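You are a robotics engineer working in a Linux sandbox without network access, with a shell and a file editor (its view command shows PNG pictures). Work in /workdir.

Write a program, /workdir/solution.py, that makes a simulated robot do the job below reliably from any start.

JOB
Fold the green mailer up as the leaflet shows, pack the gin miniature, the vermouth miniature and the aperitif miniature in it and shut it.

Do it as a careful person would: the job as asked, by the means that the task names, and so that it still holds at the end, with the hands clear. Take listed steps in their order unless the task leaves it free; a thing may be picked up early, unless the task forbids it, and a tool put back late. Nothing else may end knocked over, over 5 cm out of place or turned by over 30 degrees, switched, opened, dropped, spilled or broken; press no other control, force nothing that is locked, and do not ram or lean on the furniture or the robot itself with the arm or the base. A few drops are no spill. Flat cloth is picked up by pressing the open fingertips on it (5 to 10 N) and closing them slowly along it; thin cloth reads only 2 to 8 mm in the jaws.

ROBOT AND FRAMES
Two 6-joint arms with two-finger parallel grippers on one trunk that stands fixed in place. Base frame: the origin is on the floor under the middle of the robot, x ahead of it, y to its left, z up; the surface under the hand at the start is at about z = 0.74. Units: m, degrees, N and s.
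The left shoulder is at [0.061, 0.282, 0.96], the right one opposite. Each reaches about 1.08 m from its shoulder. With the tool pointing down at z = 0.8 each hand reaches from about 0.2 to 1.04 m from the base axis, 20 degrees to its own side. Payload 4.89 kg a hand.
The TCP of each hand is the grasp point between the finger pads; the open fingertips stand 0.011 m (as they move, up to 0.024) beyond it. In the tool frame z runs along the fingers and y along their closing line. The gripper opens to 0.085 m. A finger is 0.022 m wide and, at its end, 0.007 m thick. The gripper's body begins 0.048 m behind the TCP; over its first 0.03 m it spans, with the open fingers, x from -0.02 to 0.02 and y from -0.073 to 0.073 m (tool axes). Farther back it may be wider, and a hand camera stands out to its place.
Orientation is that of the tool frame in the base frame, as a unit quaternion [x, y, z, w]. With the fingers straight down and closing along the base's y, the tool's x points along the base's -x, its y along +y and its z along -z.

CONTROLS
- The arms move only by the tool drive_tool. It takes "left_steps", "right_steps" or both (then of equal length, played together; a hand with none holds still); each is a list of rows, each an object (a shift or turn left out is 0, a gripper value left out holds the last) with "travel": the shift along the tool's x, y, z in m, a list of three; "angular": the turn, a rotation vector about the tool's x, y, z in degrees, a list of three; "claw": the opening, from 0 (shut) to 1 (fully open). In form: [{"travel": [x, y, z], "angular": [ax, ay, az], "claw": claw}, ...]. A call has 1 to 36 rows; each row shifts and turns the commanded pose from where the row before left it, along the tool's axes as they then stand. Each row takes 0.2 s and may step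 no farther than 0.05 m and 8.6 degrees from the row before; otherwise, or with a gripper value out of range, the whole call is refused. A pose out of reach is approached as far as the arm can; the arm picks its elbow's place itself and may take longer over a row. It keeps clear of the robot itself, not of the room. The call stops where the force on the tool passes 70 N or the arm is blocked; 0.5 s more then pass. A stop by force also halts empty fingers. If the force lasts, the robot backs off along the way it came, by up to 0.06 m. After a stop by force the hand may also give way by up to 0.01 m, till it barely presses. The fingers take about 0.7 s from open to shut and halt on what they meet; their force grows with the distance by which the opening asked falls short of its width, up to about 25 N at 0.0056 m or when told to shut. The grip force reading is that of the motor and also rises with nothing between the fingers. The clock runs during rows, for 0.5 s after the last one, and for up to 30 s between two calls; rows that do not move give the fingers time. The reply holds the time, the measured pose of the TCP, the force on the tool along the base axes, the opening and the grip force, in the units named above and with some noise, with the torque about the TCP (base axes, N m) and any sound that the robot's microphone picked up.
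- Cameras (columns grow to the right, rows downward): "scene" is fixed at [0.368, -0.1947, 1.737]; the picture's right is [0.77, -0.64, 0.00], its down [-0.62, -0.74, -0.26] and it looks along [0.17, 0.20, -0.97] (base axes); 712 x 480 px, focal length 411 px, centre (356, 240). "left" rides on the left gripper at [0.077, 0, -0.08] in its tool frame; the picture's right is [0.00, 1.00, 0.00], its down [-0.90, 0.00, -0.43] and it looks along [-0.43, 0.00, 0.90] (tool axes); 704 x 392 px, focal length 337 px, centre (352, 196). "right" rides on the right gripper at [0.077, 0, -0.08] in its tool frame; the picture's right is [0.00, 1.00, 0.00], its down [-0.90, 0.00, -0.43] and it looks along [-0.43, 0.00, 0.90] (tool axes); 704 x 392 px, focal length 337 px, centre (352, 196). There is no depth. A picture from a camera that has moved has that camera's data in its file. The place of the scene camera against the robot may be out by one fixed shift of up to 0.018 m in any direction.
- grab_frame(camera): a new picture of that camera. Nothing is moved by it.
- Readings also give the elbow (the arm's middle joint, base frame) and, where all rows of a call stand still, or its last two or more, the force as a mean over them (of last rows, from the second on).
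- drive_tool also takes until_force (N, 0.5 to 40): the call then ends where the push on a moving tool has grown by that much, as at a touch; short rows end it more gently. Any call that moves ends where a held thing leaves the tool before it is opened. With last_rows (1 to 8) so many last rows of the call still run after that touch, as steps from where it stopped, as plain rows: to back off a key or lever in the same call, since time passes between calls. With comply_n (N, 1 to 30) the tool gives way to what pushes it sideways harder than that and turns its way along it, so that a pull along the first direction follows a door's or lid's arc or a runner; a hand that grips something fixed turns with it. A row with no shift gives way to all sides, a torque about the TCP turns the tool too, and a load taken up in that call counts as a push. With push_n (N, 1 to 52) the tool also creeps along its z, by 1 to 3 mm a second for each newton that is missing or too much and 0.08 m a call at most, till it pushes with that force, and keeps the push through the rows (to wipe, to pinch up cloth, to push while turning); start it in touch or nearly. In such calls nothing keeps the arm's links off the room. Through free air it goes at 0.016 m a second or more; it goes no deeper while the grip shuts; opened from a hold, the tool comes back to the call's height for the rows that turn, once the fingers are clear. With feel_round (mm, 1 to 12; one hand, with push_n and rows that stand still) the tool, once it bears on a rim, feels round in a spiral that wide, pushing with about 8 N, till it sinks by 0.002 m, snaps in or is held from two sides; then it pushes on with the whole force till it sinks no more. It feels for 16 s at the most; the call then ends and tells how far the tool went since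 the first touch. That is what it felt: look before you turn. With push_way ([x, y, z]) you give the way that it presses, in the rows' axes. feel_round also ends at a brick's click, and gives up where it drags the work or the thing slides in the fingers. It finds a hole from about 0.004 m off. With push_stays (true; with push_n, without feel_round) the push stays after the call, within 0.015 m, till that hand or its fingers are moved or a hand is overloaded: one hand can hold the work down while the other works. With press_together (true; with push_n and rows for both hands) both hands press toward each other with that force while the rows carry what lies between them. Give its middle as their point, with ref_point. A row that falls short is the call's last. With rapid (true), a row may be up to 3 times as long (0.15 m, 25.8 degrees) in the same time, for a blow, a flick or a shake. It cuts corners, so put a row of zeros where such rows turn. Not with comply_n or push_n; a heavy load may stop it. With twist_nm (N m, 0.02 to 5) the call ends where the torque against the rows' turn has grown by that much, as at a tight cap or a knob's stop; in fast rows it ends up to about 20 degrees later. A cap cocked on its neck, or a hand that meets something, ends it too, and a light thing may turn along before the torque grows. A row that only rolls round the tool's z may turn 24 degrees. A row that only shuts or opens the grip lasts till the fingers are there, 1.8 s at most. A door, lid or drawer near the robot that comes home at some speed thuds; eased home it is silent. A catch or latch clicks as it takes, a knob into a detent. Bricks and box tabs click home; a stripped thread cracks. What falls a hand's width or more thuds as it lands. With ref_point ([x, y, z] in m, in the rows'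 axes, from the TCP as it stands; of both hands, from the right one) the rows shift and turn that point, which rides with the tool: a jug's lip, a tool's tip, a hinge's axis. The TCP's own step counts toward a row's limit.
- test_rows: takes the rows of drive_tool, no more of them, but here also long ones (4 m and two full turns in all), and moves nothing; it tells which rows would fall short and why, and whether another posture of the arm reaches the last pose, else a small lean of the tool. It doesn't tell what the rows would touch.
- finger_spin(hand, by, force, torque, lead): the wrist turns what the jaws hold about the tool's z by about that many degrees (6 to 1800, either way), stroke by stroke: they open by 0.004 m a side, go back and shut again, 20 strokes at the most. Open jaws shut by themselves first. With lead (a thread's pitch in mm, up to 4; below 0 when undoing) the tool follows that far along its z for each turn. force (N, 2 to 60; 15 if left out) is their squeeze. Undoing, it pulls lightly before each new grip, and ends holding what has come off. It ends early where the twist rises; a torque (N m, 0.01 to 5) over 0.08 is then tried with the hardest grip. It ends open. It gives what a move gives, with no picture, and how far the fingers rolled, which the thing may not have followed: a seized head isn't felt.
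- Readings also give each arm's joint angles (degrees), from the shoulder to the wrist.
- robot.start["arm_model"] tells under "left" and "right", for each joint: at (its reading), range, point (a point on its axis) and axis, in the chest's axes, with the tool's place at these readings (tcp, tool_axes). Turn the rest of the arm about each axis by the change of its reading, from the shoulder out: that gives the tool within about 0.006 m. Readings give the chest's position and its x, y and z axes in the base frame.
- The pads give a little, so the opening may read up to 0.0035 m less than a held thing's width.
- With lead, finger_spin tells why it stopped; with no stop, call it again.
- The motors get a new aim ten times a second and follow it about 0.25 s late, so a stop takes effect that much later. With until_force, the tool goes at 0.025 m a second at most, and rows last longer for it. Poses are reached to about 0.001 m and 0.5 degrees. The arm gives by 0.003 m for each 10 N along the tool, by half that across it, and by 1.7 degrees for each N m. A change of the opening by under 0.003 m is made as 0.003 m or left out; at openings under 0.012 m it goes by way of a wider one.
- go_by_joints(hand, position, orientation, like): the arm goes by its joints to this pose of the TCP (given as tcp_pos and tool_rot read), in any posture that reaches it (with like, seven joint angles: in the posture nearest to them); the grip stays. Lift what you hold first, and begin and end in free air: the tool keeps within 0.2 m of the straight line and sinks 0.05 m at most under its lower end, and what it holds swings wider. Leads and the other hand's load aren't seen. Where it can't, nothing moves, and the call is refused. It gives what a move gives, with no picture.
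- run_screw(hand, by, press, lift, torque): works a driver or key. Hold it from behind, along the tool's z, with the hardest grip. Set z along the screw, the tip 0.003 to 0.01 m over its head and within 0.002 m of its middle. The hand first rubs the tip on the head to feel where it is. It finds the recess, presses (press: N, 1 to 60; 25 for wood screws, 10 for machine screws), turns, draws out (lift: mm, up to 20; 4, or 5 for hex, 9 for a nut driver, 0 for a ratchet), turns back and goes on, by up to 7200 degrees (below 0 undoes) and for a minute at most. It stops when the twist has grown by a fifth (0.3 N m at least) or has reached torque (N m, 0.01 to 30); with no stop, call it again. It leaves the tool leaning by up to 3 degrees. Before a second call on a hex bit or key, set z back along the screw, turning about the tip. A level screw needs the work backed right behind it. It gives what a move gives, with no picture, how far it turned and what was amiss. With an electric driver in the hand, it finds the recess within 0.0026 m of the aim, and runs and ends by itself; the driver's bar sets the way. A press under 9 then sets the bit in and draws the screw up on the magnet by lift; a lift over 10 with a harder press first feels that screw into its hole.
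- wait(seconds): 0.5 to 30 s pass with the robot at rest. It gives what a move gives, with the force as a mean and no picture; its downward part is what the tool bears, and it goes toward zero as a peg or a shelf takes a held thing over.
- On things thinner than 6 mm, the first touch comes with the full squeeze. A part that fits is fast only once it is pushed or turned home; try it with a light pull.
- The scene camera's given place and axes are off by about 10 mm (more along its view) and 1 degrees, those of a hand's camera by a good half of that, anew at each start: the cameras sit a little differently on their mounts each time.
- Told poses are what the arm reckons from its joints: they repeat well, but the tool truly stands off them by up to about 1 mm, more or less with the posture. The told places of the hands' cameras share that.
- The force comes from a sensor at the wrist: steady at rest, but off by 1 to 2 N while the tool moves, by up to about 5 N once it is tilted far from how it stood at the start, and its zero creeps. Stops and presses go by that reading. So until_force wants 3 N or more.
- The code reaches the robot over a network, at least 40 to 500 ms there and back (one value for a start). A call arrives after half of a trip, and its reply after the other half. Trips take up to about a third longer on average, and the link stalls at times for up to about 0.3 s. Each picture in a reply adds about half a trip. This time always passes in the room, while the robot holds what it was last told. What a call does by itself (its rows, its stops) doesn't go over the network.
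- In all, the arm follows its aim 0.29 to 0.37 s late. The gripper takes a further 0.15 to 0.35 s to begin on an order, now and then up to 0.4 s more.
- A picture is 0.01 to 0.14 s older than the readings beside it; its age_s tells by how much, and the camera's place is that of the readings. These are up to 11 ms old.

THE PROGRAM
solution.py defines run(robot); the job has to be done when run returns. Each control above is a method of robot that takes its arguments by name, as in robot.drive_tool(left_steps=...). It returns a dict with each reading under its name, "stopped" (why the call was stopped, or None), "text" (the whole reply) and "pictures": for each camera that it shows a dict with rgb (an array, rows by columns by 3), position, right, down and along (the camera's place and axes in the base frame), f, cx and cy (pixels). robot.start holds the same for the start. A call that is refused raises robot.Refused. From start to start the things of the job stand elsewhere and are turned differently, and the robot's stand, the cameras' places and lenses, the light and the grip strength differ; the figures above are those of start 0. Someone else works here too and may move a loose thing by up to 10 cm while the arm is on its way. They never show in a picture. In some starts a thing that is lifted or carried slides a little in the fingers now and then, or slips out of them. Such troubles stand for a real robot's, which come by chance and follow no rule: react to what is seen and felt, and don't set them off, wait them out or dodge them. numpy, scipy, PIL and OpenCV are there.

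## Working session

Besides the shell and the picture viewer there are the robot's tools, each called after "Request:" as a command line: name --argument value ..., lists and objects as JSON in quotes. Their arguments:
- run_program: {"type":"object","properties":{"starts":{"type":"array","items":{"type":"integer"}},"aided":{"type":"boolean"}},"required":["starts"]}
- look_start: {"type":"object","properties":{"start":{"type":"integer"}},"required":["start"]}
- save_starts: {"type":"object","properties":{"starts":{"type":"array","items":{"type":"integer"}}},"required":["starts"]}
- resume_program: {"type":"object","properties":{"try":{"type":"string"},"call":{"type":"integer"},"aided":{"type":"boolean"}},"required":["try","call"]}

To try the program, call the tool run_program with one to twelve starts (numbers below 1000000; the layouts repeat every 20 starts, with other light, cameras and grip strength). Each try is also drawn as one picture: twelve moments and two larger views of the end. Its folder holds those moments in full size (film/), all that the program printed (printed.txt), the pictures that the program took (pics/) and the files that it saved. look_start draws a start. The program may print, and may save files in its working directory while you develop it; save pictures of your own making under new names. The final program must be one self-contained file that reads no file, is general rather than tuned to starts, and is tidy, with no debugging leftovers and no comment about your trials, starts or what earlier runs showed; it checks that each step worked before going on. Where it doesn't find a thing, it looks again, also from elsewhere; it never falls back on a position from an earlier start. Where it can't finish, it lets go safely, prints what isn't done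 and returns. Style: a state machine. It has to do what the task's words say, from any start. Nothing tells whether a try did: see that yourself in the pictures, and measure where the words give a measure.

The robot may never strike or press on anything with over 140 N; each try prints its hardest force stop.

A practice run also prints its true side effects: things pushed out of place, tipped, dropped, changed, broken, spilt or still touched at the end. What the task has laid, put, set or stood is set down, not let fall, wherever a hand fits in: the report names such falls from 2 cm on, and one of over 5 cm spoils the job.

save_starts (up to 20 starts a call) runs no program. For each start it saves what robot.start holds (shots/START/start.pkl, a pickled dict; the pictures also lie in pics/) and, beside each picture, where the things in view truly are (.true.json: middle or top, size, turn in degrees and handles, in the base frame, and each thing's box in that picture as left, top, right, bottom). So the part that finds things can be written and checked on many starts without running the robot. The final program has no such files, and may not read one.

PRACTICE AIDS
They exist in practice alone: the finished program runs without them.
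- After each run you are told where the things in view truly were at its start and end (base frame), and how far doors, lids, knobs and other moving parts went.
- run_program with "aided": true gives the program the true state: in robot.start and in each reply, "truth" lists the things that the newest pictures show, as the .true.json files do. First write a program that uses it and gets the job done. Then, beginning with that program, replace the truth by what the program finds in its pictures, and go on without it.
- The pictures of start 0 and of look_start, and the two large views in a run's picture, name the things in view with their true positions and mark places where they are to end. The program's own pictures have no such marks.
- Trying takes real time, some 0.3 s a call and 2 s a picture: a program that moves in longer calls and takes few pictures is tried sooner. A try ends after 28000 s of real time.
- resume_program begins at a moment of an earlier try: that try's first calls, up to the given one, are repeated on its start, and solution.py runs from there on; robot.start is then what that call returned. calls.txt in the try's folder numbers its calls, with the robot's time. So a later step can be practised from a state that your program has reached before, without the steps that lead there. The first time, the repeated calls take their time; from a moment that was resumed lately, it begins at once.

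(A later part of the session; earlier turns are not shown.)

```bash
cd /workdir; cat src/c_eyes.py src/d_bottles.py
```

```text
# ---------------------------------------------------------------- pictures

class View:
    """One picture, with its pixels sorted by colour against that of the table's wood."""

    def __init__(self, camera, picture, wood):
        self.camera = camera
        self.told_axes = np.array([picture[key] for key in ("right", "down", "along")], float)
        self.told_eye = 1000 * np.array(picture["position"], float)
        self.focal, self.centre = picture["f"], np.array([picture["cx"], picture["cy"]]) - 0.5
        self.correct(np.zeros(6))
        self.rgb = cv2.GaussianBlur(np.float32(picture["rgb"]), (0, 0), 0.7)
        red, green, blue = np.moveaxis(np.log(self.rgb + 4), 2, 0)
        if camera not in wood:
            woody = (green - red < -0.1) & (green - blue > 0.2) & (self.rgb[..., 0] > 60)
            wood[camera] = [np.median(tone[woody]) for tone in (green - red, green - blue, self.rgb[..., 1])]
        self.greener = green - red - wood[camera][0]
        self.yellower = green - blue - wood[camera][1]
        self.wood_light = wood[camera][2]
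        self.card = (self.greener > 0.36) & (self.yellower > -0.27) & (self.rgb[..., 1] > 12)
        self.table = (abs(self.greener) < 0.13) & (abs(self.yellower) < 0.18) & (self.rgb[..., 0] > 25)
        self.vote = np.float32(self.card) - np.float32(self.table)

    def correct(self, error):
        """Allow for the camera's mounting error: a shift and a turn in its own axes."""
        self.eye = self.told_eye + error[:3] @ self.told_axes
        self.axes = turn(*error[3:]) @ self.told_axes

    def project(self, points):
        local = (points - self.eye) @ self.axes.T
        return self.focal * local[..., :2] / np.maximum(local[..., 2:], 20) + self.centre

    @staticmethod
    def sample(image, pixels, outside=0.0):
        """The image's values at an array (rows, columns, 2) of pixel places."""
        pixels = np.float32(np.clip(pixels, -1e4, 1e4))
        return cv2.remap(np.float32(image), pixels, None, cv2.INTER_LINEAR, borderValue=outside)

    def silhouette(self, mailer):
        mask = np.zeros(self.card.shape, np.uint8)
        for name, outline in OUTLINES.items():
            corners = np.clip(self.project(mailer.on_face(name, outline, self.eye)), -3000, 3000)
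            cv2.fillPoly(mask, [np.int32(np.round(8 * corners))], 1, shift=3)
        return mask

    def agreement(self, mailer):
        """The card-coloured less the table-coloured area (in mm2) that this mailer would cover."""
        mask = self.silhouette(mailer)
        scale = np.linalg.norm(self.eye - mailer.frame.origin) / self.focal
        return cv2.mean(self.vote, mask)[0] * cv2.countNonZero(mask) * scale ** 2

    def edges(self, mailer, reach):
        """Where the card's outline is seen against the table, within reach (pixels) of this mailer's.

        Gives {panel: (points of the blank, normals in the picture, pixels found)}.
        """
        mask = self.silhouette(mailer)
        offsets = np.arange(-reach - 3, reach + 3.1, 0.5)
        found = {}
        for name, rim in RIMS.items():
            pixel, along, outside = np.moveaxis(self.project(mailer.on_face(name, rim, self.eye)), 1, 0)
            normal = (along - pixel)[:, ::-1] * [1, -1]
            length = np.linalg.norm(normal, axis=1, keepdims=True) + 1e-9
            width = np.sum(normal / length * (outside - pixel), axis=1, keepdims=True)
            normal *= np.sign(width) / length
            free = self.sample(mask, pixel[:, None] + normal[:, None] * [[2.5], [5]], 1.0).max(axis=1) == 0
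            keep = np.flatnonzero(free & (abs(width[:, 0]) > 0.15 * length[:, 0]))
            if not len(keep):
                continue
            line = pixel[keep, None] + normal[keep, None] * offsets[:, None]
            colour = self.sample(self.rgb, line)
            tone, card, table = colour[..., 1] - colour[..., 0], *(self.sample(m, line) for m in (self.card, self.table))
            slope = tone[:, 4:-8] - tone[:, 8:-4]
            valid = (card[:, 1:-11] > 0.5) & (np.maximum(table[:, 10:-2], table[:, 12:]) > 0.5)
            best = np.argmax(np.where(valid, slope, 0) / (1 + (offsets[6:-6] / reach) ** 2), axis=1)
            rows = np.flatnonzero(valid[np.arange(len(keep)), best])
            near = best[rows, None] + np.arange(3, 9)
            drop = np.maximum(tone[rows[:, None], near] - tone[rows[:, None], near + 1], 0) + 1e-6
            offset = np.sum(drop * (offsets[near] + 0.25), axis=1) / drop.sum(axis=1)
            keep = keep[rows]
            found[name] = (rim[keep, 0], normal[keep], pixel[keep] + normal[keep] * offset[:, None])
        return found

    def misfit(self, mailer, edges):
        parts = [np.sum((self.project(mailer.on_face(name, points, self.eye)) - pixels) * normals, axis=1)
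                 for name, (points, normals, pixels) in edges.items()]
        return np.concatenate(parts + [np.zeros(0)])


def fit_outlines(arrange, start, spread, reaches):
    """The parameters near start that lay the model on the outlines seen, and the share that fits.

    arrange(parameters) gives the pairs of view and mailer; spread is each parameter's uncertainty.
    """
    start, spread = np.array(start, float), np.array(spread, float)
    guess, error = start.copy(), np.zeros(0)
    for reach in reaches:
        edges = [view.edges(mailer, reach) for view, mailer in arrange(guess)]

        def misfit(parameters):
            return np.concatenate([view.misfit(mailer, marks)
                                   for (view, mailer), marks in zip(arrange(parameters), edges)])

        before = misfit(guess)
        slopes = np.array([misfit(guess + 0.01 * unit) - before for unit in np.eye(len(guess))]).T / 0.01
        step = np.zeros(len(guess))
        for scale in reach / np.array([1.5, 3, 4, 5, 5]):
            weight = 0.3 / (1 + ((before + slopes @ step) / scale) ** 2) ** 2
            step = -np.linalg.solve((slopes.T * weight) @ slopes + np.diag(spread ** -2),
                                    (slopes.T * weight) @ before + (guess - start) / spread ** 2)
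        guess, error = guess + step, before + slopes @ step
    return guess, np.sum(abs(error) < 1.5) / max(len(error), 80)


CELL = 4.0
GRID = np.stack(np.meshgrid(np.arange(100, 1200, CELL), np.arange(-700, 750, CELL), indexing="ij"), axis=-1)


def from_above(view, image, height=0.0):
    """An image of the view, laid on the grid at this height over the table."""
    points = np.dstack([GRID, np.full(GRID.shape[:2], TABLE + height)])
    return view.sample(image, view.project(points))


def paint(polygons, corner=GRID[0, 0], shape=GRID.shape[:2]):
    """A map of the grid, or of a part that starts at corner, that is 1 inside these polygons."""
    mask = np.zeros(shape, np.uint8)
    for polygon in polygons:
        cells = (np.asarray(polygon)[:, :2] - corner) / CELL
        cv2.fillPoly(mask, [np.int32(np.round(8 * cells[:, ::-1]))], 1, shift=3)
    return mask


def stamp(polygons):
    """A small map of polygons that are given round the origin."""
    return paint(polygons, np.array([-85, -85]) * CELL, (171, 171))


def under(scores, pattern):
    """For each cell of the grid, the sum of scores under a stamp whose origin lies there."""
    return cv2.filter2D(np.float32(scores), -1, np.float32(pattern), borderType=cv2.BORDER_CONSTANT)


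def peak(scores):
    """The highest of the grid's scores and its place."""
    cell = np.unravel_index(np.argmax(scores), scores.shape)
    return (scores[cell], *GRID[cell])


class Eyes:
    """Takes pictures and finds the mailer in them."""

    def __init__(self, robot):
        self.robot = robot
        self.wood = {}
        self.errors = {camera: np.zeros(6) for camera in ("scene", "left", "right")}

    def look(self, *cameras):
        views = []
        for camera in cameras or self.errors:
            view = View(camera, self.robot.grab_frame(camera=camera)["pictures"][camera], self.wood)
            view.correct(self.errors[camera])
            views.append(view)
        return views

    @staticmethod
    def search(views, mailer, yaws):
        """The best coarse place on the whole table for a mailer folded like this one."""
        scores = np.clip(sum(from_above(view, view.vote) for view in views), -1, 1)
        eye, best = views[0].eye, (-np.inf,)
        for yaw in yaws:
            trial = Mailer(Frame(*mailer.frame.xy, yaw), mailer.angles)
            faces = [trial.on_face(name, outline, eye) for name, outline in OUTLINES.items()]
            shadows = [eye + (face - eye) * (eye[2] - TABLE) / (eye[2] - face[:, 2:]) for face in faces]
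            best = max(best, (*peak(under(scores, stamp([part - trial.frame.origin for part in shadows]))), yaw))
        return Mailer(Frame(*best[1:]), mailer.angles)

    def calibrate(self, shots, frames):
        """Find the cameras' mounting errors from sets of views of the flat blank, lying near frames."""
        def arrange(parameters):
            for views, place in zip(shots, parameters[18:].reshape(-1, 3)):
                mailer = Mailer(Frame(*place))
                for view in views:
                    view.correct(parameters[:18].reshape(3, 6)[list(self.errors).index(view.camera)])
                    yield view, mailer

        start = [*np.concatenate(list(self.errors.values())), *np.ravel([[*f.xy, f.yaw] for f in frames])]
        spread = [14] * 3 + [1] * 3 + ([5] * 3 + [0.6] * 3) * 2 + [50, 50, 10] * len(shots)
        fitted, share = fit_outlines(arrange, start, spread, (20, 20, 14, 10, 6, 4, 3, 3))
        self.errors = dict(zip(self.errors, fitted[:18].reshape(3, 6)))
        return [mailer for _, mailer in arrange(fitted)][-1], share

    @staticmethod
    def refine(views, mailer, spreads, reaches=(12, 8, 5, 3, 3)):
        """Fit the mailer's place, and the angles named in spreads, to its outline in the views."""
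        def build(parameters):
            return Mailer(Frame(*parameters[:3]), {**mailer.angles, **dict(zip(spreads, parameters[3:]))})

        start = [*mailer.frame.xy, mailer.frame.yaw, *(mailer[name] for name in spreads)]
        fitted, share = fit_outlines(lambda parameters: zip(views, [build(parameters)] * len(views)),
                                     start, [30, 30, 10, *spreads.values()], reaches)
        return build(fitted), share


# ---------------------------------------------------------------- the miniatures

BOTTLES = ("gin", "vermouth", "aperitif")
Find = namedtuple("Find", "score name frame")


def bottle_parts():
    """Points on a lying miniature, whose neck is its +y, and on the ground round it."""
    x, y = (grid.ravel() for grid in np.meshgrid(np.arange(-45, 46, 2.5), np.arange(-70, 71, 2.5)))
    outside = np.maximum(abs(x) - np.interp(y, [14.5, 28.5], [22, 7]), abs(y) - 48.5)
    label = (abs(x) < 16.5) & (abs(y + 18.5) < 18)
    points = np.c_[x, y, np.interp(y, [14.5, 28.5], [20, 16])]
    return {"label": points[label], "glass": points[(outside < 0) & ~label & (y < 30)],
            "ends": points[(outside < -1) & (abs(y) > 30)],
            "ring": points[(outside > 4) & (outside < 10)],
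            "flanks": points[(outside > 4) & (abs(x) < 23) & (abs(y - 38) < 11)]}


BOTTLE_PARTS = bottle_parts()


def lattice(*axes):
    return np.stack(np.meshgrid(*axes), axis=-1).reshape(-1, len(axes))


class BottleFinder:
    """Looks for miniatures in one view: a white label on coloured glass, with table or card round it."""

    def __init__(self, view):
        self.view = view
        greener, yellower, light = view.greener, view.yellower, view.rgb[..., 1] / view.wood_light
        ground = view.table | view.card
        self.glass = {"gin": (yellower < -0.42) & (greener > 0.2) & ~ground,
                      "vermouth": (abs(greener + 0.42) < 0.26) & (light < 0.6),
                      "aperitif": (greener < -0.68) | ((greener < -0.25) & (light > 0.6) & (yellower < 0))}
        label = (abs(greener - 0.2) < 0.2) & (abs(yellower + 0.27) < 0.2) & (light > 0.7) & ~ground
        masks = {"label": label, "glass": np.any(list(self.glass.values()), axis=0),
                 "ends": ~ground, "ring": ground, "flanks": ground}
        self.masks = {part: np.float32(mask) for part, mask in masks.items()}

    def share(self, mask, part, places, height, sparse=1):
        """For each place (x, y, yaw), the share of this part of a miniature that lies in the mask."""
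        cos, sin = cosd(places[:, 2:]), sind(places[:, 2:])
        x, y, z = BOTTLE_PARTS[part][::sparse].T
        points = np.dstack([places[:, :1] + cos * x - sin * y, places[:, 1:2] + sin * x + cos * y,
                            np.broadcast_to(TABLE + height + z, (len(places), len(z)))])
        values = self.view.sample(mask, self.view.project(points))
        if part in ("ring", "flanks"):  # the ground shows past the top edge or past the bottom edge
            values = np.maximum(values, self.view.sample(mask, self.view.project(points - [0, 0, 16])))
        return values.mean(axis=1)

    def fit(self, places, height=0.0, parts=tuple(BOTTLE_PARTS)):
        """The best find near one of these places; its score is 1 for a perfect fit."""
        def best_of(trials, sparse):
            shares = np.array([self.share(self.masks[part], part, trials, height, sparse) for part in parts])
            scores = np.prod(shares + 0.25, axis=0) / 1.25 ** len(parts)
            return trials[np.argmax(scores)], scores.max()

        def polished(place):
            for size in (4, 4, 3, 2, 2, 1, 1, 0.5):
                place, score = best_of(place + lattice(*[(-size, 0, size)] * 3) * [1, 1, 1.5], 1)
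            return place, score

        first = polished(best_of(places, 7)[0])
        flipped = Frame(*first[0]).shifted(0, -37, 180)
        place, score = max(first, polished(np.array([*flipped.xy, flipped.yaw])), key=lambda fit: fit[1])
        shares = {name: self.share(mask, "glass", place[None], height)[0] for name, mask in self.glass.items()}
        name = max(shares, key=shares.get)
        return Find(score if shares[name] > 0.12 else 0.0, name, Frame(*place))

    def search(self):
        """The likeliest finds on the whole table."""
        glass, label, ground = (from_above(self.view, self.masks[part], 20) for part in ("glass", "label", "ring"))
        promise = np.sqrt(cv2.GaussianBlur(glass, (0, 0), 5) * (cv2.GaussianBlur(label, (0, 0), 4) + 0.03))
        promise *= cv2.blur(ground, (35, 35)) ** 2
        offsets = np.arange(-24, 25, 8)
        for _ in range(7):
            place = peak(promise)[1:]
            promise[np.linalg.norm(GRID - place, axis=2) < 48] = 0
            yield self.fit(lattice(offsets, offsets, range(0, 360, 15)) + [*place, 0])


def find_bottles(views, least=0.3):
    """{name: frame} of the miniatures that these views show."""
    found = {}
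    for find in sorted((find for view in views for find in BottleFinder(view).search()), key=lambda f: -f.score):
        apart = all(np.linalg.norm(find.frame.xy - frame.xy) > 40 for frame in found.values())
        if find.score > least and find.name not in found and apart:
            found[find.name] = find.frame
    return found
```

```bash
cd /workdir; cat src/e_room.py src/f_poses.py
```

```text
# ---------------------------------------------------------------- room on the table

MIDDLE = 57.0  # y of the flat blank's middle
WORK_ZONE = [oblong(-300, 300, -45, 45), oblong(-200, 200, -175, 285), oblong(-150, 150, 285, 300)]
SQUARE = -90.0  # the mailer's yaw when its front faces the robot


def placed(frame, polygons):
    return [frame.to_base(np.c_[polygon, np.zeros(len(polygon))]) for polygon in polygons]


def footprint(frame, margin):
    """The map of a miniature with a margin round it."""
    return paint(placed(frame, [oblong(-22 - margin, 22 + margin, -48 - margin, 48 + margin)]))


def notches(sense):
    """The opposite notches in which two fingertips, bearing on the ears' ends, turn the blank in this sense."""
    return np.array([[158.5, 70.8 * sense, 0], [-158.5, -70.8 * sense, 0]])


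class Room:
    """The part of the table that is bare but for the things of the job."""

    def __init__(self, views, mailer, bottles):
        self.seen = from_above(views[0], np.ones(views[0].table.shape)) > 0.99
        lit = [view.card | view.table & (view.rgb[..., 1] > 0.45 * view.wood_light) for view in views]
        bare = np.max([from_above(view, mask) for view, mask in zip(views, lit)], axis=0) > 0.5
        blank = paint(placed(mailer.frame, OUTLINES.values()))
        things = cv2.dilate(blank, np.ones((5, 5))) + sum(footprint(frame, 18) for frame in bottles.values())
        bare = cv2.morphologyEx(cv2.medianBlur(np.uint8(bare | (things > 0)), 3), cv2.MORPH_OPEN, np.ones((7, 7)))
        parts = cv2.connectedComponents(bare, connectivity=4)[1]
        bare = parts == np.median(parts[blank > 0])
        across = bare.any(axis=0) & ~blank.any(axis=0) & (abs(GRID[0, :, 1]) < 450)
        self.front = np.percentile(GRID[np.argmax(bare, axis=0)[across], 0, 0], 30)
        self.bare = bare & (GRID[..., 0] > self.front)

    def workplace(self):
        """A frame square to the robot and within its reach, with room to turn and fold the blank."""
        circle = [248 * ray(angle) + [0, MIDDLE] for angle in range(0, 360, 10)]
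        zone = stamp(placed(Frame(0, 0, SQUARE), WORK_ZONE + [circle]))
        x, y = np.moveaxis(GRID, 2, 0)
        blocked = cv2.GaussianBlur(np.float32(self.seen & ~self.bare & (x > self.front + 25)), (0, 0), 2)
        cost = under(blocked, zone) + abs(x - 550) / 10 + abs(y) / 4
        cost[(x < np.clip(self.front + 148, 455, 640)) | (x > 650) | (abs(y) > 90)] = np.inf
        return Frame(*peak(-cost)[1:], SQUARE)

    def margin(self, frame, sense):
        """How far inside the table's front edge the nearer of two notches lies."""
        return frame.to_base(notches(sense))[:, 0].min() - self.front

    def route(self, start, goal):
        """The frames of a blank that slides to goal and then turns, with its notches over the table."""
        angle, turning = wrap(goal.yaw - start.yaw), []
        for part in np.linspace(0, angle, 2 + int(abs(angle) / 6)):
            frame = Frame(*goal.shifted(0, MIDDLE).xy, start.yaw + part).shifted(0, -MIDDLE)
            short = max(0, 28 - self.margin(frame, 1), 28 - self.margin(frame, -1))
            turning.append(Frame(*(frame.xy + [short, 0]), frame.yaw))
        count = 1 + int(np.linalg.norm(turning[0].xy - start.xy) / 25)
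        return [Frame(*xy, start.yaw) for xy in np.linspace(start.xy, turning[0].xy, count, endpoint=False)] + turning

    def parking(self, side, near, keep_out, others):
        """The nearest place with room for a miniature and the fingers of this hand, or None."""
        clear = np.uint8(self.bare & (sum(footprint(frame, 5) for frame in others) == 0))
        room = cv2.erode(clear, np.ones((31, 29)), borderValue=0) & cv2.erode(np.uint8(keep_out == 0), np.ones((29, 17)))
        reach = np.linalg.norm(GRID - [60, -420 * side], axis=2)
        clearance = CELL * cv2.distanceTransform(room, cv2.DIST_L2, 3)
        cost = np.linalg.norm(GRID - near, axis=2) - 5 * np.minimum(clearance, 25)
        cost[(room == 0) | (reach < 400) | (reach > 870) | (GRID[..., 0] < 380)] = np.inf
        score, *place = peak(-cost)
        return place if np.isfinite(score) else None


# ---------------------------------------------------------------- fingertip poses
# A pose is (x, y, z, yaw, lean_x, lean_y, gap) in the mailer's frame, mirrored for the left hand.

def behind_panel(angle, lean, length=65.0, depth=15.0, half=11.0):
    """Where a fingertip pushes a panel that is raised by angle: (inward, up) from its crease.

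    The finger, half as thick as half and leaning inward by lean, reaches depth below the panel's edge.
    """
    along, outward = np.array([-cosd(angle), sind(angle)]), np.array([-sind(angle), -cosd(angle)])
    up, inward = np.array([sind(lean), cosd(lean)]), np.array([cosd(lean), -sind(lean)])
    face = HALF_CARD * outward + [0, HALF_CARD]
    if angle < 90 + lean:
        return face + length * along - depth * up - half * inward
    return face + (length - depth) * along - half * inward


def floor_pose(z):
    """The holding hand over the floor."""
    return -45 - max(z - 15, 0) / 10, -8, z, -90, -10


def front_pose(angle, x, lean, lean_x=0):
    inward, z = behind_panel(angle, lean)
    return x, -59 + inward, z + 0.5, 0, lean_x, lean


def back_pose(angle, x, lean_x, length=239):
    inward, z = behind_panel(angle, 0, length, 25, 8)
    return x, 59 - inward, z + 3, 90, lean_x


def lid_lift_pose(angle):
    """Under the tuck flap's side edge, with the back wall raised by angle."""
    share = np.interp(angle, [10, 40, 90], [0, 0.7, 1])
    y = 59 + 203 * cosd(angle) + np.interp(angle, [10, 60, 110], [0, 10, 14])
    return 76 - 12 * share, y, 203 * sind(angle) - 22 - 8 * share, 90, 40


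def flap_pose(angle, crease, way, radius, stance):
    """Behind a flap on an upright crease that is folded toward -y (way 1) or +y (way -1)."""
    outward, axes = np.array([sind(angle), way * cosd(angle), 0]), hand_axes(*stance)
    stand_off = 11 * abs(outward @ axes[:, 0]) + 7.3 * abs(outward @ axes[:, 1]) + HALF_CARD
    return (*(crease + radius * np.array([cosd(angle), -way * sind(angle), 0]) + stand_off * outward), *stance)


def ear_pose(way, angle, z=13):
    if way > 0:
        stances, z = ([90, 90, 90, 60, 60, 60], [45, 45, 45, 32, 32, 10], [15, 15, 0, -18, -22, -30]), z + 2
    else:
        stances = [0] * 6, [0, 0, 22, 30, 20, 8], [-15, -15, -15, -5, 5, 8]
    stance = [np.interp(angle, [-55, 0, 45, 90, 135, 170], row) for row in stances]
    return flap_pose(angle, [90, 59 * way, z], way, 44, stance)


def wing_pose(angle):
    stances = [0, 0, 0, 20, 30, 10, 0], [20, 30, 42, 45, 35, 25, 15], [30, 28, 15, 0, -22, -33, -35]
    stance = [np.interp(angle, [0, 30, 60, 90, 120, 150, 170], row) for row in stances]
    return flap_pose(angle, [82, 60.5, 108], 1, 38, stance)


def side_pose(angle):
    """Behind the side's three panels while they rise as one."""
    lean = np.interp(angle, [30, 90], [30, 0])
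    x, z = [93.4, HALF_CARD] + 135 * ray(angle) - 22 * ray(90 - lean) + 12 * ray(-lean)
    return x, 0, z, 0, lean, -8


def roll_pose(x, z, gap=70):
    """The inner finger's pad at x, the other finger outside the wall."""
    return x + gap / 2, 0, z, 0, 0, -8, gap


def over_wall(angle, radius, stand_off):
    """(x, z) behind the inner wall as it turns about the wall's top."""
    return [90, 66.5] + radius * ray(angle) + stand_off * ray(angle - 90)


def on_lid(opening, distance, bend=0.0, beyond=0.0):
    """(y, z) on the outside of the lid, or beyond it on the tuck flap, with the lid open by opening."""
    tuck = opening - bend
    return ([59, 66.5] + distance * ray(180 - opening) + beyond * ray(180 - tuck)
            + HALF_CARD * ray(90 - tuck))


def tuck_pose(opening, bend, beyond, lean=5):
    """On the tuck flap's outer face."""
    y, z = on_lid(opening, 114.7, bend, beyond) + 11 * np.sign(ray(-lean) @ ray(90 - opening + bend)) * ray(-lean)
    return -20, y, z, 0, -12, lean


def tuck_edge_pose(y, z, lean=0):
    """The finger's rear face at y, against the tuck flap's edge."""
    return -20, y - 11 * cosd(lean), z + 11 * sind(lean), 0, -12, lean


def lid_pose(opening):
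    y, z = on_lid(opening, 92)
    return 40, y + 7, z, 90, 22, 15
```

```bash
cd /workdir; cat src/g_hands.py
```

```text
# ---------------------------------------------------------------- folding

SETTING_TIME = 10  # s that a crease is held, so that the card takes a set


class Folder:
    """The hands' moves on the mailer.  One hand works, the other one holds; side tells which."""

    def __init__(self, robot):
        self.arms, self.eyes = Arms(robot), Eyes(robot)
        self.mailer = None
        self.side = 1

    def go(self, hand=(), other=(), frame=None, **options):
        """Move the working hand and the other one along poses in the mailer's frame."""
        frame = (frame or self.mailer.frame).mirror(self.side)
        paths = {side: [frame.way(*pose) for pose in poses]
                 for side, poses in ((self.side, hand), (-self.side, other)) if len(poses)}
        return self.arms.move(paths, **options)

    def both(self, frame, *poses):
        self.arms.move({side: [frame.mirror(side).way(*pose) for pose in poses] for side in SIDES}, settle=1)

    def confirm(self):
        """Just before touching the mailer, see that it still lies where it was."""

    def note(self, tag):
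        pass

    def stand_by(self, side):
        """Take a hand that is clear of the mailer out to its own side."""
        way = self.arms.aim[side]
        self.arms.move({side: [raised(way, max(TABLE + 260 - way.tip[2], 0)),
                               Frame(420, 0, SQUARE, side).way(520, 0, 290, 60, 0, 0, way.gap)]})

    def let_go(self):
        """Open the fingers if they are on card, and draw first the working hand and then the other away."""
        pending = [self.side, -self.side]
        for side in pending * 2:
            with suppress(Setback):
                way = self.arms.aim[side]
                if side in pending and way.tip[2] < TABLE + 130:
                    if 3 < self.arms.gap(side) < 55:
                        way = way._replace(gap=55.0)
                        self.arms.move({side: [way]}, settle=4)
                    back = way.axes[:, 2] * np.clip(TABLE + 130 - way.tip[2], 0, 70)
                    self.arms.move({side: [way._replace(tip=way.tip - back)]}, step=15)
                if side in pending:
                    self.stand_by(side)
                    pending.remove(side)

    def lift_edge(self, pose_at, force, angles):
        """Bear on the card's edge and lift it by friction along pose_at(depth, angle); gives the depth."""
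        arms, frame = self.arms, self.mailer.frame.mirror(self.side)
        inward = frame.way(*pose_at(1, 0)).tip - frame.way(*pose_at(0, 0)).tip
        self.go([pose_at(-6, 2)], step=8, settle=3)
        zero = arms.force(self.side)
        self.go([pose_at(-6, -0.8)], step=3, settle=3)
        arms.level(self.side, (arms.force(self.side) - zero)[2])
        depth = 0.5
        while True:
            self.go([pose_at(depth, 0)], step=3, settle=3)
            push = arms.force(self.side) - zero
            missing = force + push @ inward + 0.7 * max(push[2], 0)  # less the table's friction
            self.note('bear %.1f missing %.1f' % (depth, missing))
            if missing < 0.7:
                break
            depth += np.clip(missing / 2.2, 0.6, 2.5)
            if depth > 12:
                raise Setback("the card's edge was not felt")
        for stage, step in (((3, 7), 3), (angles, 6)):
            self.go([pose_at(depth, angle) for angle in stage], step=step, settle=3)
            self.note('lifted %.1f' % np.linalg.norm(arms.force(self.side) - zero))
            if np.linalg.norm(arms.force(self.side) - zero) < 1.3:
                raise Setback("the card's edge slipped off the finger")
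        return depth

    def hold_floor(self):
        self.go(other=[floor_pose(110)], settle=1)
        self.confirm()
        self.go(other=[floor_pose(15)])
        self.go(other=[floor_pose(-5)], step=6)

    def leave_floor(self):
        self.go(other=[floor_pose(110)])

    def hold_back(self):
        self.go([(22, -135, 100, 0, 0, 1)], [(22, 80, 100, 0, -20, 15)], settle=1)
        self.confirm()
        self.go([(22, -160, 12, 0, 0, 1)], [(22, 80, 15, 0, -20, 15)], step=25)
        self.go(other=[(22, 77, -4, 0, -20, 15)], step=5)

    def lift_front(self, force):
        """Lift the front edge, which sets the back crease: the front then stays off the table."""
        def at_edge(depth, angle):
            radius = 183 - depth + 0.06 * angle
            return 22, 48 - radius * cosd(angle), radius * sind(angle) - 0.2, 0, 0, 1

        depth = self.lift_edge(at_edge, force, (14, 20, 27, 37))
        self.go([at_edge(depth + 1, 25), at_edge(depth + 1, 20), at_edge(depth - 4, 15), at_edge(depth - 14, 15)], step=8)

    def raise_front(self):
        """From under the lifted front, press the floor flat and raise the front wall."""
        self.go([(22, -150, 12, 0, 0, -35), (22, -112, 12, 0, 0, -35)], step=10)
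        self.go(other=[(22, 80, 30, 0, -20, 15), (0, 0, 35, -90, -30), (0, 0, 0, -90, -30)], step=8, settle=2)
        self.note('floor down')
        self.go([front_pose(angle, 22, np.clip(angle - 115, -35, 0)) for angle in range(30, 101, 10)], step=10, settle=2)
        self.go([front_pose(angle, 22, -35) for angle in (80, 60, 45)] + [(32, -135, 80, 0, 0, -35)], step=15)
        self.note('front')

    def raise_back(self):
        """Raise the back wall and the lid from under the tuck flap."""
        self.go([(200, -50, 150, 45, 30), (200, 230, 100, 90, 40), (120, 259, 30, 90, 40)])
        self.go([(110, 259, 14, 90, 40), lid_lift_pose(10)], step=10)
        self.go([lid_lift_pose(angle) for angle in (15, 20, 30, 40, 50, 60, 70, 80, 92)], step=20, settle=2)
        self.go([lid_lift_pose(angle) for angle in (70, 50, 35)] + [(150, 240, 130, 90, 40)], step=25)
        self.go([(220, 100, 220, 90, 30)], [(-20, -15, 100, -90, -30)])

    def hold_side(self):
        self.go([(200, 0, 260, 90, 20)], [(-148, 0, 100, -90, -30)], settle=1)
        self.confirm()
        self.go(other=[(-148, 0, 20, -90, -30)])
        self.go(other=[(-148, 0, -1, -90, -30)], step=12)

    def leave_side(self):
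        self.go(other=[(-170, 0, 100, -90, -30)])

    def crease_back(self, far):
        """Fold the back wall far forward, so that it stays upright when it springs back."""
        first = int(max(45, self.mailer["back"] - 15))
        _, y, z, *stance = back_pose(first, -20, 20)
        self.go([(200, y + 20, 260, *stance), (-20, y + 40, 260, *stance), (-20, y + 40, z, *stance)], step=30)
        self.go([back_pose(angle, -20, 20) for angle in range(first, 126, 10)], step=25)
        inward = [back_pose(angle, -20, 20, length) for angle, length in ((130, 160), (135, 100), (140, 80))]
        self.go(inward, step=15)
        self.go([back_pose(angle, -20, 20, 80) for angle in (146, far)], step=3)
        self.arms.wait(SETTING_TIME)
        self.note('back')
        self.go([inward[2], inward[0]]
                + [back_pose(angle, -20, 20) for angle in (120, 100, 80, 70)] + [(150, 160, 280, 90, 20)], step=25)

    def crease_front(self, far):
        def pose(angle):
            return front_pose(angle, -25, np.clip(angle - 95, -35, 0), 8)

        self.go([(220, 30, 230, 45, 20), (100, -130, 150, 0, 8, -20), (-25, -140, 70, 0, 8, -35), pose(35)])
        self.go([pose(angle) for angle in range(50, 141, 10)], step=10)
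        self.go([pose(146), pose(far)], step=3)
        self.arms.wait(SETTING_TIME)
        self.note('front')
        self.go([pose(angle) for angle in range(140, 60, -20)] + [(-25, -110, 100, 0, 8, -15)], step=15)
        self.go([(120, -110, 160, 30, 20, -15)])

    def crease_ear(self, way):
        yaw = 90 if way > 0 else 0
        stance = ear_pose(way, -50)[3:]
        self.go([(200, 60 * way, 130, yaw, 25), (190, 140 * way, 110, *stance), (125, 140 * way, 30, *stance),
                 (112, 125 * way, 15, *stance)])
        self.go([ear_pose(way, angle) for angle in (*range(-45, 151, 15), 160, 166)], step=10, settle=2)
        self.note('ear')
        self.go([ear_pose(way, 150), ear_pose(way, 130, 40), ear_pose(way, 120, 80), (150, -20, 110, yaw, 25, -10)], step=15)

    def square_back(self):
        self.go([(200, 120, 280, 90, 25), (50, 170, 260, 90, 25), back_pose(68, 50, 25)])
        self.go([back_pose(angle, 50, 25) for angle in (80, 88, 93)], step=15, settle=2)
        self.go([back_pose(70, 50, 25), (200, 120, 260, 90, 25)], step=30)

    def square_front(self):
        self.go([(200, -100, 150, 0, 10, -20), (60, -110, 80, 0, 10, -20), front_pose(60, 60, -20, 10)])
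        self.go([front_pose(angle, 60, -20, 10) for angle in (75, 85, 90)], step=6, settle=2)
        self.go([front_pose(60, 60, -20, 10), (100, -110, 100, 0, 10, -20), (220, -50, 120, 45, 10, -10)], step=30)

    def lift_side(self, force):
        """Lift the side's edge a little, take it again further up the finger and bend the side up."""
        def at_edge(depth, angle, below=0):
            radius = np.interp(angle, [8, 15, 25, 45], [134.6, 133.1, 129.6, 123.1]) - depth
            return 104.4 + radius * cosd(angle), 0, radius * sind(angle) - 0.2 - below, 90

        self.go([(250, 0, 110, 90), (250, 0, 12, 90)])
        depth = self.lift_edge(at_edge, force, (10, 13))
        self.arms.wait(2)
        self.note('first')
        self.go([at_edge(depth - 1, 7), at_edge(depth - 3, 4), at_edge(depth - 7, 3), at_edge(depth - 7, 0.5)], step=5, settle=2)
        self.note('let go')
        self.go([at_edge(depth, 0.5)] + [at_edge(depth, angle, 4) for angle in (4, 8, 15, 20, 25, 35, 45)], step=6)
        self.note('second')
        self.go([(225, 0, 55, 90), (255, 0, 40, 90), (255, 0, 110, 90)], step=15)
        self.note('left')

    def roll_side(self):
        """Raise the outer wall, roll the inner one over the ears and pinch its tabs into their slots."""
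        def over(angle, gap=70):
            x, z = over_wall(angle, 50, 3)
            return roll_pose(x + 7, z, gap)

        self.go([(260, 0, 110, 0, 35), (260, 0, 30, 0, 35), (250, 0, 7, 0, 35)])
        self.go([(225, 0, 7, 0, 35)] + [side_pose(angle) for angle in range(15, 96, 10)], step=12, settle=2)
        self.go([over(105, 0), over(120, 20), over(135, 50), over(150), over(165), over(180)], step=8)
        self.go([roll_pose(*over_wall(angle, radius, 4.8), gap)
                 for angle, radius, gap in ((195, 48, 70), (210, 50, 70), (225, 54, 65), (238, 58, 55))], step=6, settle=2)
        self.note('rolled')
        self.go([roll_pose(60, 10, 44)], [floor_pose(-1.5)], step=4, settle=2)
        for pad in ((64, 7, 35), (68, 7, 28), (72, 8, 24), (76, 9, 20), (80, 10, 16), (84, 11, 12), (90, 11, 0)):
            self.go([roll_pose(*pad)], step=4, settle=3)
        self.arms.wait(2)
        self.note('pinched')
        self.go([roll_pose(70, 11, 40), roll_pose(55, 11, 70)], step=5, settle=2)
        self.go([roll_pose(55, 90, 70)], step=15)

    def press_side(self):
        self.go([roll_pose(88, 90, 0), roll_pose(88, 74, 0)], step=20, settle=1)
        self.go([roll_pose(88, 58, 0)], step=3, settle=1)
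        self.arms.wait(4)
        self.note('pressed')
        self.go([roll_pose(88, 110, 0)])

    def crease_wing(self):
        self.go([(260, 20, 150, 0, 20, 15)], [(-70, -65, 130, -90, -20), (-35, -60, 82, -90, -20)], settle=1)
        self.confirm()
        self.go(other=[(-35, -60, 63, -90, -20)], step=5)
        self.go([(220, 110, 120, 0, 20, 30), wing_pose(-25)])
        self.go([wing_pose(angle) for angle in (*range(0, 151, 15), 160, 170, 180)], step=10, settle=2)
        self.note('wing')
        self.go([wing_pose(angle) for angle in (160, 140, 120, 100, 85, 70)] + [(190, 30, 130, 0, 35)], step=20)
        self.go(other=[(-35, -60, 80, -90, -20), (-70, -90, 130, -90, -20)])

    def shut_lid(self):
        """Lower the lid, bend the tuck flap over the front wall, lead its edge inside and press it home."""
        front, rear = (90, 15, -40), (90, 20, 20)
        self.go([(150, -120, 130, 45, 15, -20)], [(-200, 60, 280, 0, -10), (-20, 100, 270, 0, -10, 10)], settle=1)
        self.confirm()
        self.go([(-15, -100, 70, *front), (-15, -65, 56, *front)], [tuck_pose(97, 0, 40, 10)])
        self.go(other=[tuck_pose(opening, 0, 40, 10) for opening in (90, 80, 70, 60, 52, 45)], step=15, settle=2)
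        self.note('45')
        self.go([(40, -110, 50, *front), (220, -100, 80, 90, 20, -15), (250, 60, 100, 90, 20, 10)])
        self.go(other=[tuck_pose(opening, 0, 42) for opening in (35, 25, 15, 8, 2)], step=15, settle=2)
        self.note('down')
        self.go([(180, 120, 80, *rear), (-17, 110, 60, *rear), (-17, 66, 30, *rear)])
        self.go(other=[tuck_pose(2, 15, 45), tuck_pose(2, 30, 48), tuck_pose(2, 43, 50)], step=8, settle=2)
        self.note('bent')
        self.go(other=[tuck_pose(2, 42, 58), tuck_edge_pose(-110, 33, 3), tuck_edge_pose(-110, 27)], step=5, settle=2)
        for edge in ((-102, 30), (-94, 38), (-80, 52), (-68, 71, -5), (-64, 75, -8), (-52, 77, -12), (-52, 65, -12)):
            self.go(other=[tuck_edge_pose(*edge)], step=5, settle=2)
        self.note('edge in')
        self.go([(-10, 110, 60, *rear), (60, 100, 170, *rear), lid_pose(58)])
        self.go([lid_pose(opening) for opening in (40, 30, 20)], step=8, settle=2)
        self.note('20')
        self.go(other=[tuck_edge_pose(-56, 76, -12), tuck_edge_pose(-90, 85, -12), (-150, -120, 130, 0, -15, -10)], step=15)
        self.go([lid_pose(12), lid_pose(6)], step=8, settle=2)
        self.go([lid_pose(-6)], step=4, settle=3, touch=20)
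        self.note('pressed')
        self.go([lid_pose(20), (150, 0, 150, 90, 22)], step=10)
```

```bash
cd /workdir; cat src/h_carry.py src/i_job.py
```

```text
# ---------------------------------------------------------------- moving things about

Grip = namedtuple("Grip", "turn y lean x")  # against the miniature's frame; x is where it is lowered in
GRIPS = {"gin": Grip(180, 12, -20, 22), "vermouth": Grip(180, 12, -20, -22), "aperitif": Grip(0, -34, 0, 0)}
WIDE, TIGHT, LOOSE = 78.0, 34.0, 50.0  # openings round a miniature


class Packer(Folder):
    """The hands' moves that slide the blank and carry the miniatures."""

    def __init__(self, robot):
        super().__init__(robot)
        self.bottles = {}  # the frames of the miniatures on the table
        self.source = None  # where the miniature in the hand was taken

    def cage(self, frames, sense, front):
        """Ways for two fingertips in opposite notches of the blank, which take it along these frames."""
        def seated(frame, x, y, yaw):
            inside = frame.to_base([x, y, 0])[0] - front
            return frame.way(x, y, np.interp(inside, [-40, -25, 4, 14], [-6, 0.3, 0.3, -0.1]), yaw)

        seats = notches(sense)
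        line = np.subtract(*frames[0].to_base(seats))
        if not -100 <= sense * wrap(bearing(line) - SQUARE) < 80:
            seats, line = seats[::-1], -line
        spare = min(85 - sense * wrap(bearing(line) - SQUARE), 120)
        frames = [frame for frame in frames if abs(frame.yaw - frames[0].yaw) <= spare]
        paths = {}
        for side, (x, y, _) in zip(SIDES, seats):
            for yaw in -90 * np.sign(x) * np.array([1, -1]):
                paths[side] = [seated(frame, x, y, yaw) for frame in frames]
                if all(abs(self.arms.roll(side, way)) < 160 for way in paths[side]):
                    break
        return paths

    def push_blank(self, frames, sense, front):
        paths = self.cage(frames, sense, front)
        frame = frames[0]
        beside = {}
        for side, path in paths.items():
            away = np.sign(frame.to_local(path[0].tip)) * [5, 5, 0]
            beside[side] = path[0]._replace(tip=path[0].tip + frame.axes @ away)
        self.arms.move({side: [raised(way, 150), raised(way, 80)] for side, way in beside.items()}, settle=1)
        self.confirm()
        self.arms.move({side: [raised(way, 10)] for side, way in beside.items()})
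        self.arms.move({side: [way, paths[side][0]] for side, way in beside.items()}, step=5)
        self.note('caged')
        self.arms.move(paths, step=9, settle=2)
        self.note('pushed')
        self.arms.move({side: [raised(path[-1], 150)] for side, path in paths.items()})

    def grip_frame(self, name, frame, pose):
        """The frame in which the hand takes a miniature, turned a little if the wrist can't roll so far."""
        frame = frame.shifted(yaw=GRIPS[name].turn)
        roll = self.arms.roll(self.side, frame.way(*pose))
        return frame.shifted(yaw=np.clip(roll, -170, 170) - roll)

    def pick(self, name, y, lean, height):
        """Come down over a miniature, look at it closely, grip it and lift it to this height."""
        for hover in ((max(height + 20, 100), 55), (55,), (55,)):
            expected = self.bottles[name]
            grip = self.grip_frame(name, expected, (0, y, 55, 0, 0, lean))
            self.go([(0, y, z, 0, 0, lean, WIDE) for z in hover], frame=grip, settle=2)
            frame = find_bottles(self.eyes.look(HAND[self.side])).get(name)
            if frame is None:
                del self.bottles[name]
                raise Setback(f"the {name} miniature is not under the hand")
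            self.bottles[name], off = frame, np.linalg.norm(frame.xy - expected.xy)
            if off > 30:
                raise Setback(f"the {name} miniature is not where it was")
            if off < 12 and abs(wrap(frame.yaw - expected.yaw)) < 10:
                break
        grip = self.grip_frame(name, frame, (0, y, 55, 0, 0, lean))
        self.go([(0, y, 35, 0, 0, lean, WIDE)], frame=grip, step=20)
        if self.go([(0, y, 8, 0, 0, lean, WIDE)], frame=grip, step=8, touch=10):
            raise Setback(f"the fingers met something beside the {name} miniature")
        self.go([(0, y, 8, 0, 0, lean, TIGHT)], frame=grip, settle=3)
        self.arms.laden = True
        self.source = (grip, 0, y, lean, 0)
        self.go([(0, y, height, 0, 0, lean, TIGHT)], frame=grip, step=25, settle=2)
        self.note('picked ' + name)
        if abs(self.arms.gap(self.side) - 43) > 5:
            raise Setback(f"the {name} miniature is not in the hand")

    def set_down(self, frame, x, y, lean, floor):
        """Lower the miniature in the hand till it touches, and open the fingers a little."""
        self.note('carried')
        for step, z, force in ((6, 20, 6), (3, 6.5, 4), (3, 6.5, 7)):
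            self.go([(x, y, floor + z, 0, 0, lean, TIGHT)], frame=frame, step=step, touch=force)
            height = frame.to_local(self.arms.measured(self.side).tip)[2] - floor
            if height < 12:
                break
            if height > 40:
                raise Setback("the miniature met something on its way down")
        self.note('down')
        if height > 22:
            raise Setback("the miniature did not reach the ground")
        self.arms.laden = False
        self.go([(x, y, floor + height + 1, 0, 0, lean, LOOSE)], frame=frame, settle=3)

    def let_go(self):
        """Lay a miniature that is still in the hand back where it was taken, and withdraw the hands."""
        if self.arms.laden and abs(self.arms.gap(self.side) - 43) < 5:
            frame, x, y, lean, _ = self.source
            way = self.arms.aim[self.side]
            height = 95 if np.linalg.norm(way.tip[:2] - frame.xy) > 60 else way.tip[2] - TABLE
            self.arms.move({self.side: [raised(way, TABLE + height - way.tip[2])]}, step=15)
            if abs(self.mailer.frame.to_local(way.tip)[0]) < 150:
                self.go([(150, -50, height, 0, 0, lean, TIGHT), (290, 0, height, 0, 0, lean, TIGHT)], step=35)
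            self.go([(x, y, height, 0, 0, lean, TIGHT)], frame=frame, step=35)
            self.set_down(*self.source)
        self.arms.laden = False
        super().let_go()

    def park(self, name, place, height):
        """Lay a miniature at this place, turned as its packing grip wants it."""
        y = 12 if GRIPS[name].turn else -12
        self.pick(name, y, 0, height)
        frame = Frame(*place, SQUARE)
        self.go([(0, y, height, 0, 0, 0, TIGHT)], frame=frame, step=35)
        self.set_down(frame, 0, y, 0, 0)
        self.bottles[name] = frame.shifted(yaw=GRIPS[name].turn)
        self.go([(0, y, 10, 0, 0, 0, 60), (0, y, 130, 0, 0, 0, 60)], frame=frame, step=30)

    def stow(self, name):
        """Lay a miniature in the mailer; the first two are then pushed aside."""
        _, y, lean, x = GRIPS[name]
        self.pick(name, y, lean, 95)
        x, y = x * self.side, y + 3
        self.go([(290, 0, 95, 0, 0, lean, TIGHT)], step=35)
        self.go([(150, -50, 95, 0, 0, lean, TIGHT), (x, y - 15, 95, 0, 0, lean, TIGHT), (x, y, 85, 0, 0, lean, TIGHT)], step=35)
        self.set_down(self.mailer.frame, x, y, lean, 3)
        del self.bottles[name]
        if x:
            way = np.sign(x)

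            def pushing(depth, tilt, back=0):
                tip = [way * depth, y, 13] + hand_axes(0, -way * tilt, lean) @ [0, -25 * way, -back]
                return (*tip, 0, -way * tilt, lean, LOOSE)

            self.go([pushing(-3, 10), pushing(5, 20), pushing(18, 28), pushing(30, 30)], step=6, settle=2)
            self.go([pushing(26, 30), pushing(26, 30, 30), (0, 0, 80, 0, 0, lean, LOOSE)], step=20)
        self.go([(0, y - 10 * abs(np.sign(x)), 115, 0, 0, lean, LOOSE)], step=20, settle=1)
        self.note('stowed')
        self.go([(150, -60, 140, 0, 10, -10)])


# ---------------------------------------------------------------- the job

STAGES = {"place": "laying the blank square", "walls": "raising the front and back walls",
          "upright": "standing the walls upright", "ears": "folding the ears in", "square": "squaring the walls",
          "sides": "rolling the sides in", "pack": "packing the miniatures", "wings": "folding the wings in",
          "lid": "shutting the lid"}
VANTAGES = ((220, -60, 210, 60, 30, -12), (190, 0, 260, 120, 10), (200, -190, 300, 15, 20, -10))
EARS = [(ear, side) for side in SIDES for ear in ("back ear", "front ear")]


def side_angles(side, *angles):
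    return {(name, side): angle for name, angle in zip(("outer", "top", "inner"), angles)}


class Job(Packer):
    """The state machine: each state is a method that names the next one.

    A stage that finds its work undone makes one move and goes to "look", which leads back to it by way of "clear".
    """

    def __init__(self, robot):
        super().__init__(robot)
        self.stage = "place"
        self.room = self.goal = None
        self.outcomes = [{}]  # the angles that the last move may have left
        self.packed = {}
        self.attempts = Counter()

    def step(self, state):
        if state in STAGES:
            self.stage = state
        try:
            return getattr(self, state)()
        except Setback as setback:
            print(f"Setback while {STAGES[self.stage]}: {setback}")
            return "recover"

    def attempt(self, task, limit, *outcomes):
        """Count a go at this task and note what may come of it; gives the number of earlier goes."""
        self.attempts[task] += 1
        if self.attempts[task] > limit:
            raise Defeat(f"could not {task}")
        self.outcomes = [*outcomes, {}]
        return self.attempts[task] - 1

    def recover(self):
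        self.attempt("get over its setbacks", 25, *self.outcomes[:-1])
        self.let_go()
        return "look" if self.room else "survey"

    def survey(self):
        self.both(Frame(620, 0, SQUARE), (380, -40, 330, 90, 12))
        shots, flat = [self.eyes.look()], Mailer(Frame(600, 0, 0))
        frames = [self.eyes.search(shots[0][:1], flat, range(-180, 180, 4)).frame]
        x, y = frames[0].shifted(0, MIDDLE).xy
        for frame, pose in ((Frame(max(x, 540), y, SQUARE), (200, -190, 300, 15, 20, -10)),
                            (Frame(x, y, SQUARE), (190, 0, 220, 120, 10))):
            self.both(frame, pose)
            shots.append(self.eyes.look())
            frames.append(self.eyes.search(shots[-1], flat, frames[0].yaw + np.arange(-12, 13, 4)).frame)
        self.mailer, share = self.eyes.calibrate(shots, frames)
        self.bottles = find_bottles(sum(shots, []))
        self.room = Room([views[0] for views in shots], self.mailer, self.bottles)
        self.goal = self.room.workplace()
        return "clear"

    def look(self):
        self.both(Frame(max(self.mailer.frame.xy[0], 500), self.mailer.frame.xy[1], SQUARE), VANTAGES[0])
        views = self.eyes.look()
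        self.locate(views)
        self.bottles = {**find_bottles(views), **self.bottles, **find_bottles(views, 0.65)}
        for name in self.packed:
            self.bottles.pop(name, None)
        return "clear"

    def locate(self, views):
        pass

    def handy(self, name, frame):
        """Whether the packing grip has room: the camera leans neither over the mailer nor far back."""
        grip = frame.shifted(yaw=GRIPS[name].turn)
        x, y, _ = self.goal.to_local(grip.to_base([0, -130, 0]))
        return abs(x) > 200 and y < 260 and 390 < np.linalg.norm(frame.xy - [60, -420 * np.sign(x)]) < 880

    def clear(self):
        """Move a miniature that lies in the way, or where it could not be taken for packing."""
        if self.stage == "place":
            route = self.room.route(self.mailer.frame, self.goal)
            swept = paint([part for frame in route for part in placed(frame, OUTLINES.values())])
            keep_out = cv2.dilate(swept, np.ones((7, 7))) | paint(placed(self.goal, WORK_ZONE))
            in_use = keep_out
        else:
            keep_out = paint(placed(self.mailer.frame, WORK_ZONE))
            in_use = cv2.erode(keep_out, np.ones((13, 13)))
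        for name, frame in self.bottles.items():
            if (footprint(frame, 0) & in_use).any() or not self.handy(name, frame):
                self.attempt(f"move the {name} miniature out of the way", 4)
                others = [other for key, other in self.bottles.items() if key != name]
                own = 1 if frame.xy[1] < self.goal.xy[1] else -1
                for self.side in (own, -own):
                    place = self.room.parking(self.side, frame.xy, keep_out, others)
                    if place:
                        break
                self.stand_by(-self.side)
                self.park(name, place, 45)
                return "look"
        return self.stage

    def place(self):
        x, y, _ = self.goal.to_local(self.mailer.frame.origin)
        need = wrap(self.goal.yaw - self.mailer.frame.yaw)
        if abs(x) < 18 and -7 < y < 9 and abs(need) < 4:
            return "walls"
        self.attempt("lay the blank square", 12)
        sense = 1 if need > 0 else -1
        route = self.room.route(self.mailer.frame, self.goal.shifted(0, -np.clip(y, -3, 3), 1.5 * sense))
        if self.room.margin(route[0], sense) < min(20, self.room.margin(route[0], -sense)):
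            route, sense = [frame for frame in route if frame.yaw == route[0].yaw], -sense
        self.push_blank(route, sense, self.room.front)
        return "look"

    def walls(self):
        if min(self.mailer["front"], self.mailer["back"]) > 25:
            return "upright"
        earlier = self.attempt("raise the front and back walls", 8, {"front": 45, "back": 38})
        self.side = SIDES[earlier // 2 % 2]
        self.hold_back()
        if self.mailer["back"] < 6:
            self.lift_front((7, 5.5, 8)[earlier % 3])
        self.raise_front()
        self.raise_back()
        return "look"

    def upright(self):
        low = [wall for wall in ("back", "front") if self.mailer[wall] < 83]
        if not low:
            return "ears"
        earlier = self.attempt("stand the walls upright", 4, {"front": 87, "back": 87, **dict.fromkeys(EARS, -12)})
        self.side = 1
        self.hold_side()
        if "back" in low:
            self.crease_back(153 + 3 * earlier)
        if "front" in low:
            self.crease_front(154 + 3 * earlier)
        self.leave_side()
        return "look"

    def ears(self):
        for self.side in SIDES:
            open_ears = [ear for ear in EARS if ear[1] == self.side and self.mailer[ear] < 65]
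            if open_ears:
                self.attempt(f"fold the {HAND[self.side]} ears in", 4, {"front": 80, "back": 80, **dict.fromkeys(open_ears, 85)})
                self.hold_floor()
                for ear, _ in open_ears:
                    self.crease_ear(1 if ear == "back ear" else -1)
                self.leave_floor()
                return "look"
        return "square"

    def square(self):
        if min(self.mailer["front"], self.mailer["back"]) > 84 and self.attempts["square the walls"]:
            return "sides"
        self.attempt("square the walls", 3, {"front": 88, "back": 88})
        self.side = 1
        self.hold_floor()
        self.square_back()
        self.square_front()
        self.leave_floor()
        return "look"

    def sides(self):
        for self.side in SIDES:
            outer, top, inner = (self.mailer[crease] for crease in side_angles(self.side, 0, 0, 0))
            if abs(outer - 90) < 8 and top + inner > 165:
                continue
            if 65 * sind(outer) + 70 * sind(outer + top) < 16:
                earlier = self.attempt(f"lift the {HAND[self.side]} side", 8, side_angles(self.side, 3, 16, 3))
                self.hold_floor()
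                self.lift_side((5.5, 4.5, 6.5)[earlier % 3])
            else:
                self.attempt(f"roll the {HAND[self.side]} side in", 4,
                             side_angles(self.side, 90, 85, 95), side_angles(self.side, 45, 45, 60))
                self.hold_floor()
                self.roll_side()
                self.press_side()
            self.leave_floor()
            return "look"
        return "pack"

    def pack(self):
        for name in BOTTLES:
            if name not in self.packed:
                self.attempt(f"pack the {name} miniature", 4)
                frame = self.bottles[name]
                self.side = 1 if frame.xy[1] < self.goal.xy[1] else -1
                self.go([(290, -20, 170, 0, 10)], [(-290, -20, 200, -45, -15)])
                self.stow(name)
                self.packed[name] = True
                return "look"
        return "wings"

    def wings(self):
        for self.side in SIDES:
            if self.mailer["wing", self.side] < 86:
                self.attempt(f"fold the {HAND[self.side]} wing in", 4, {("wing", self.side): 90})
                self.crease_wing()
                return "look"
        return "lid"

    def lid(self):
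        if self.mailer["lid"] > 84 and self.mailer["tuck"] > 75:
            return "done"
        self.attempt("shut the lid", 1, {"lid": 91, "tuck": 88}, {"lid": 50, "tuck": 50})
        self.side = 1
        self.shut_lid()
        return "look"
```

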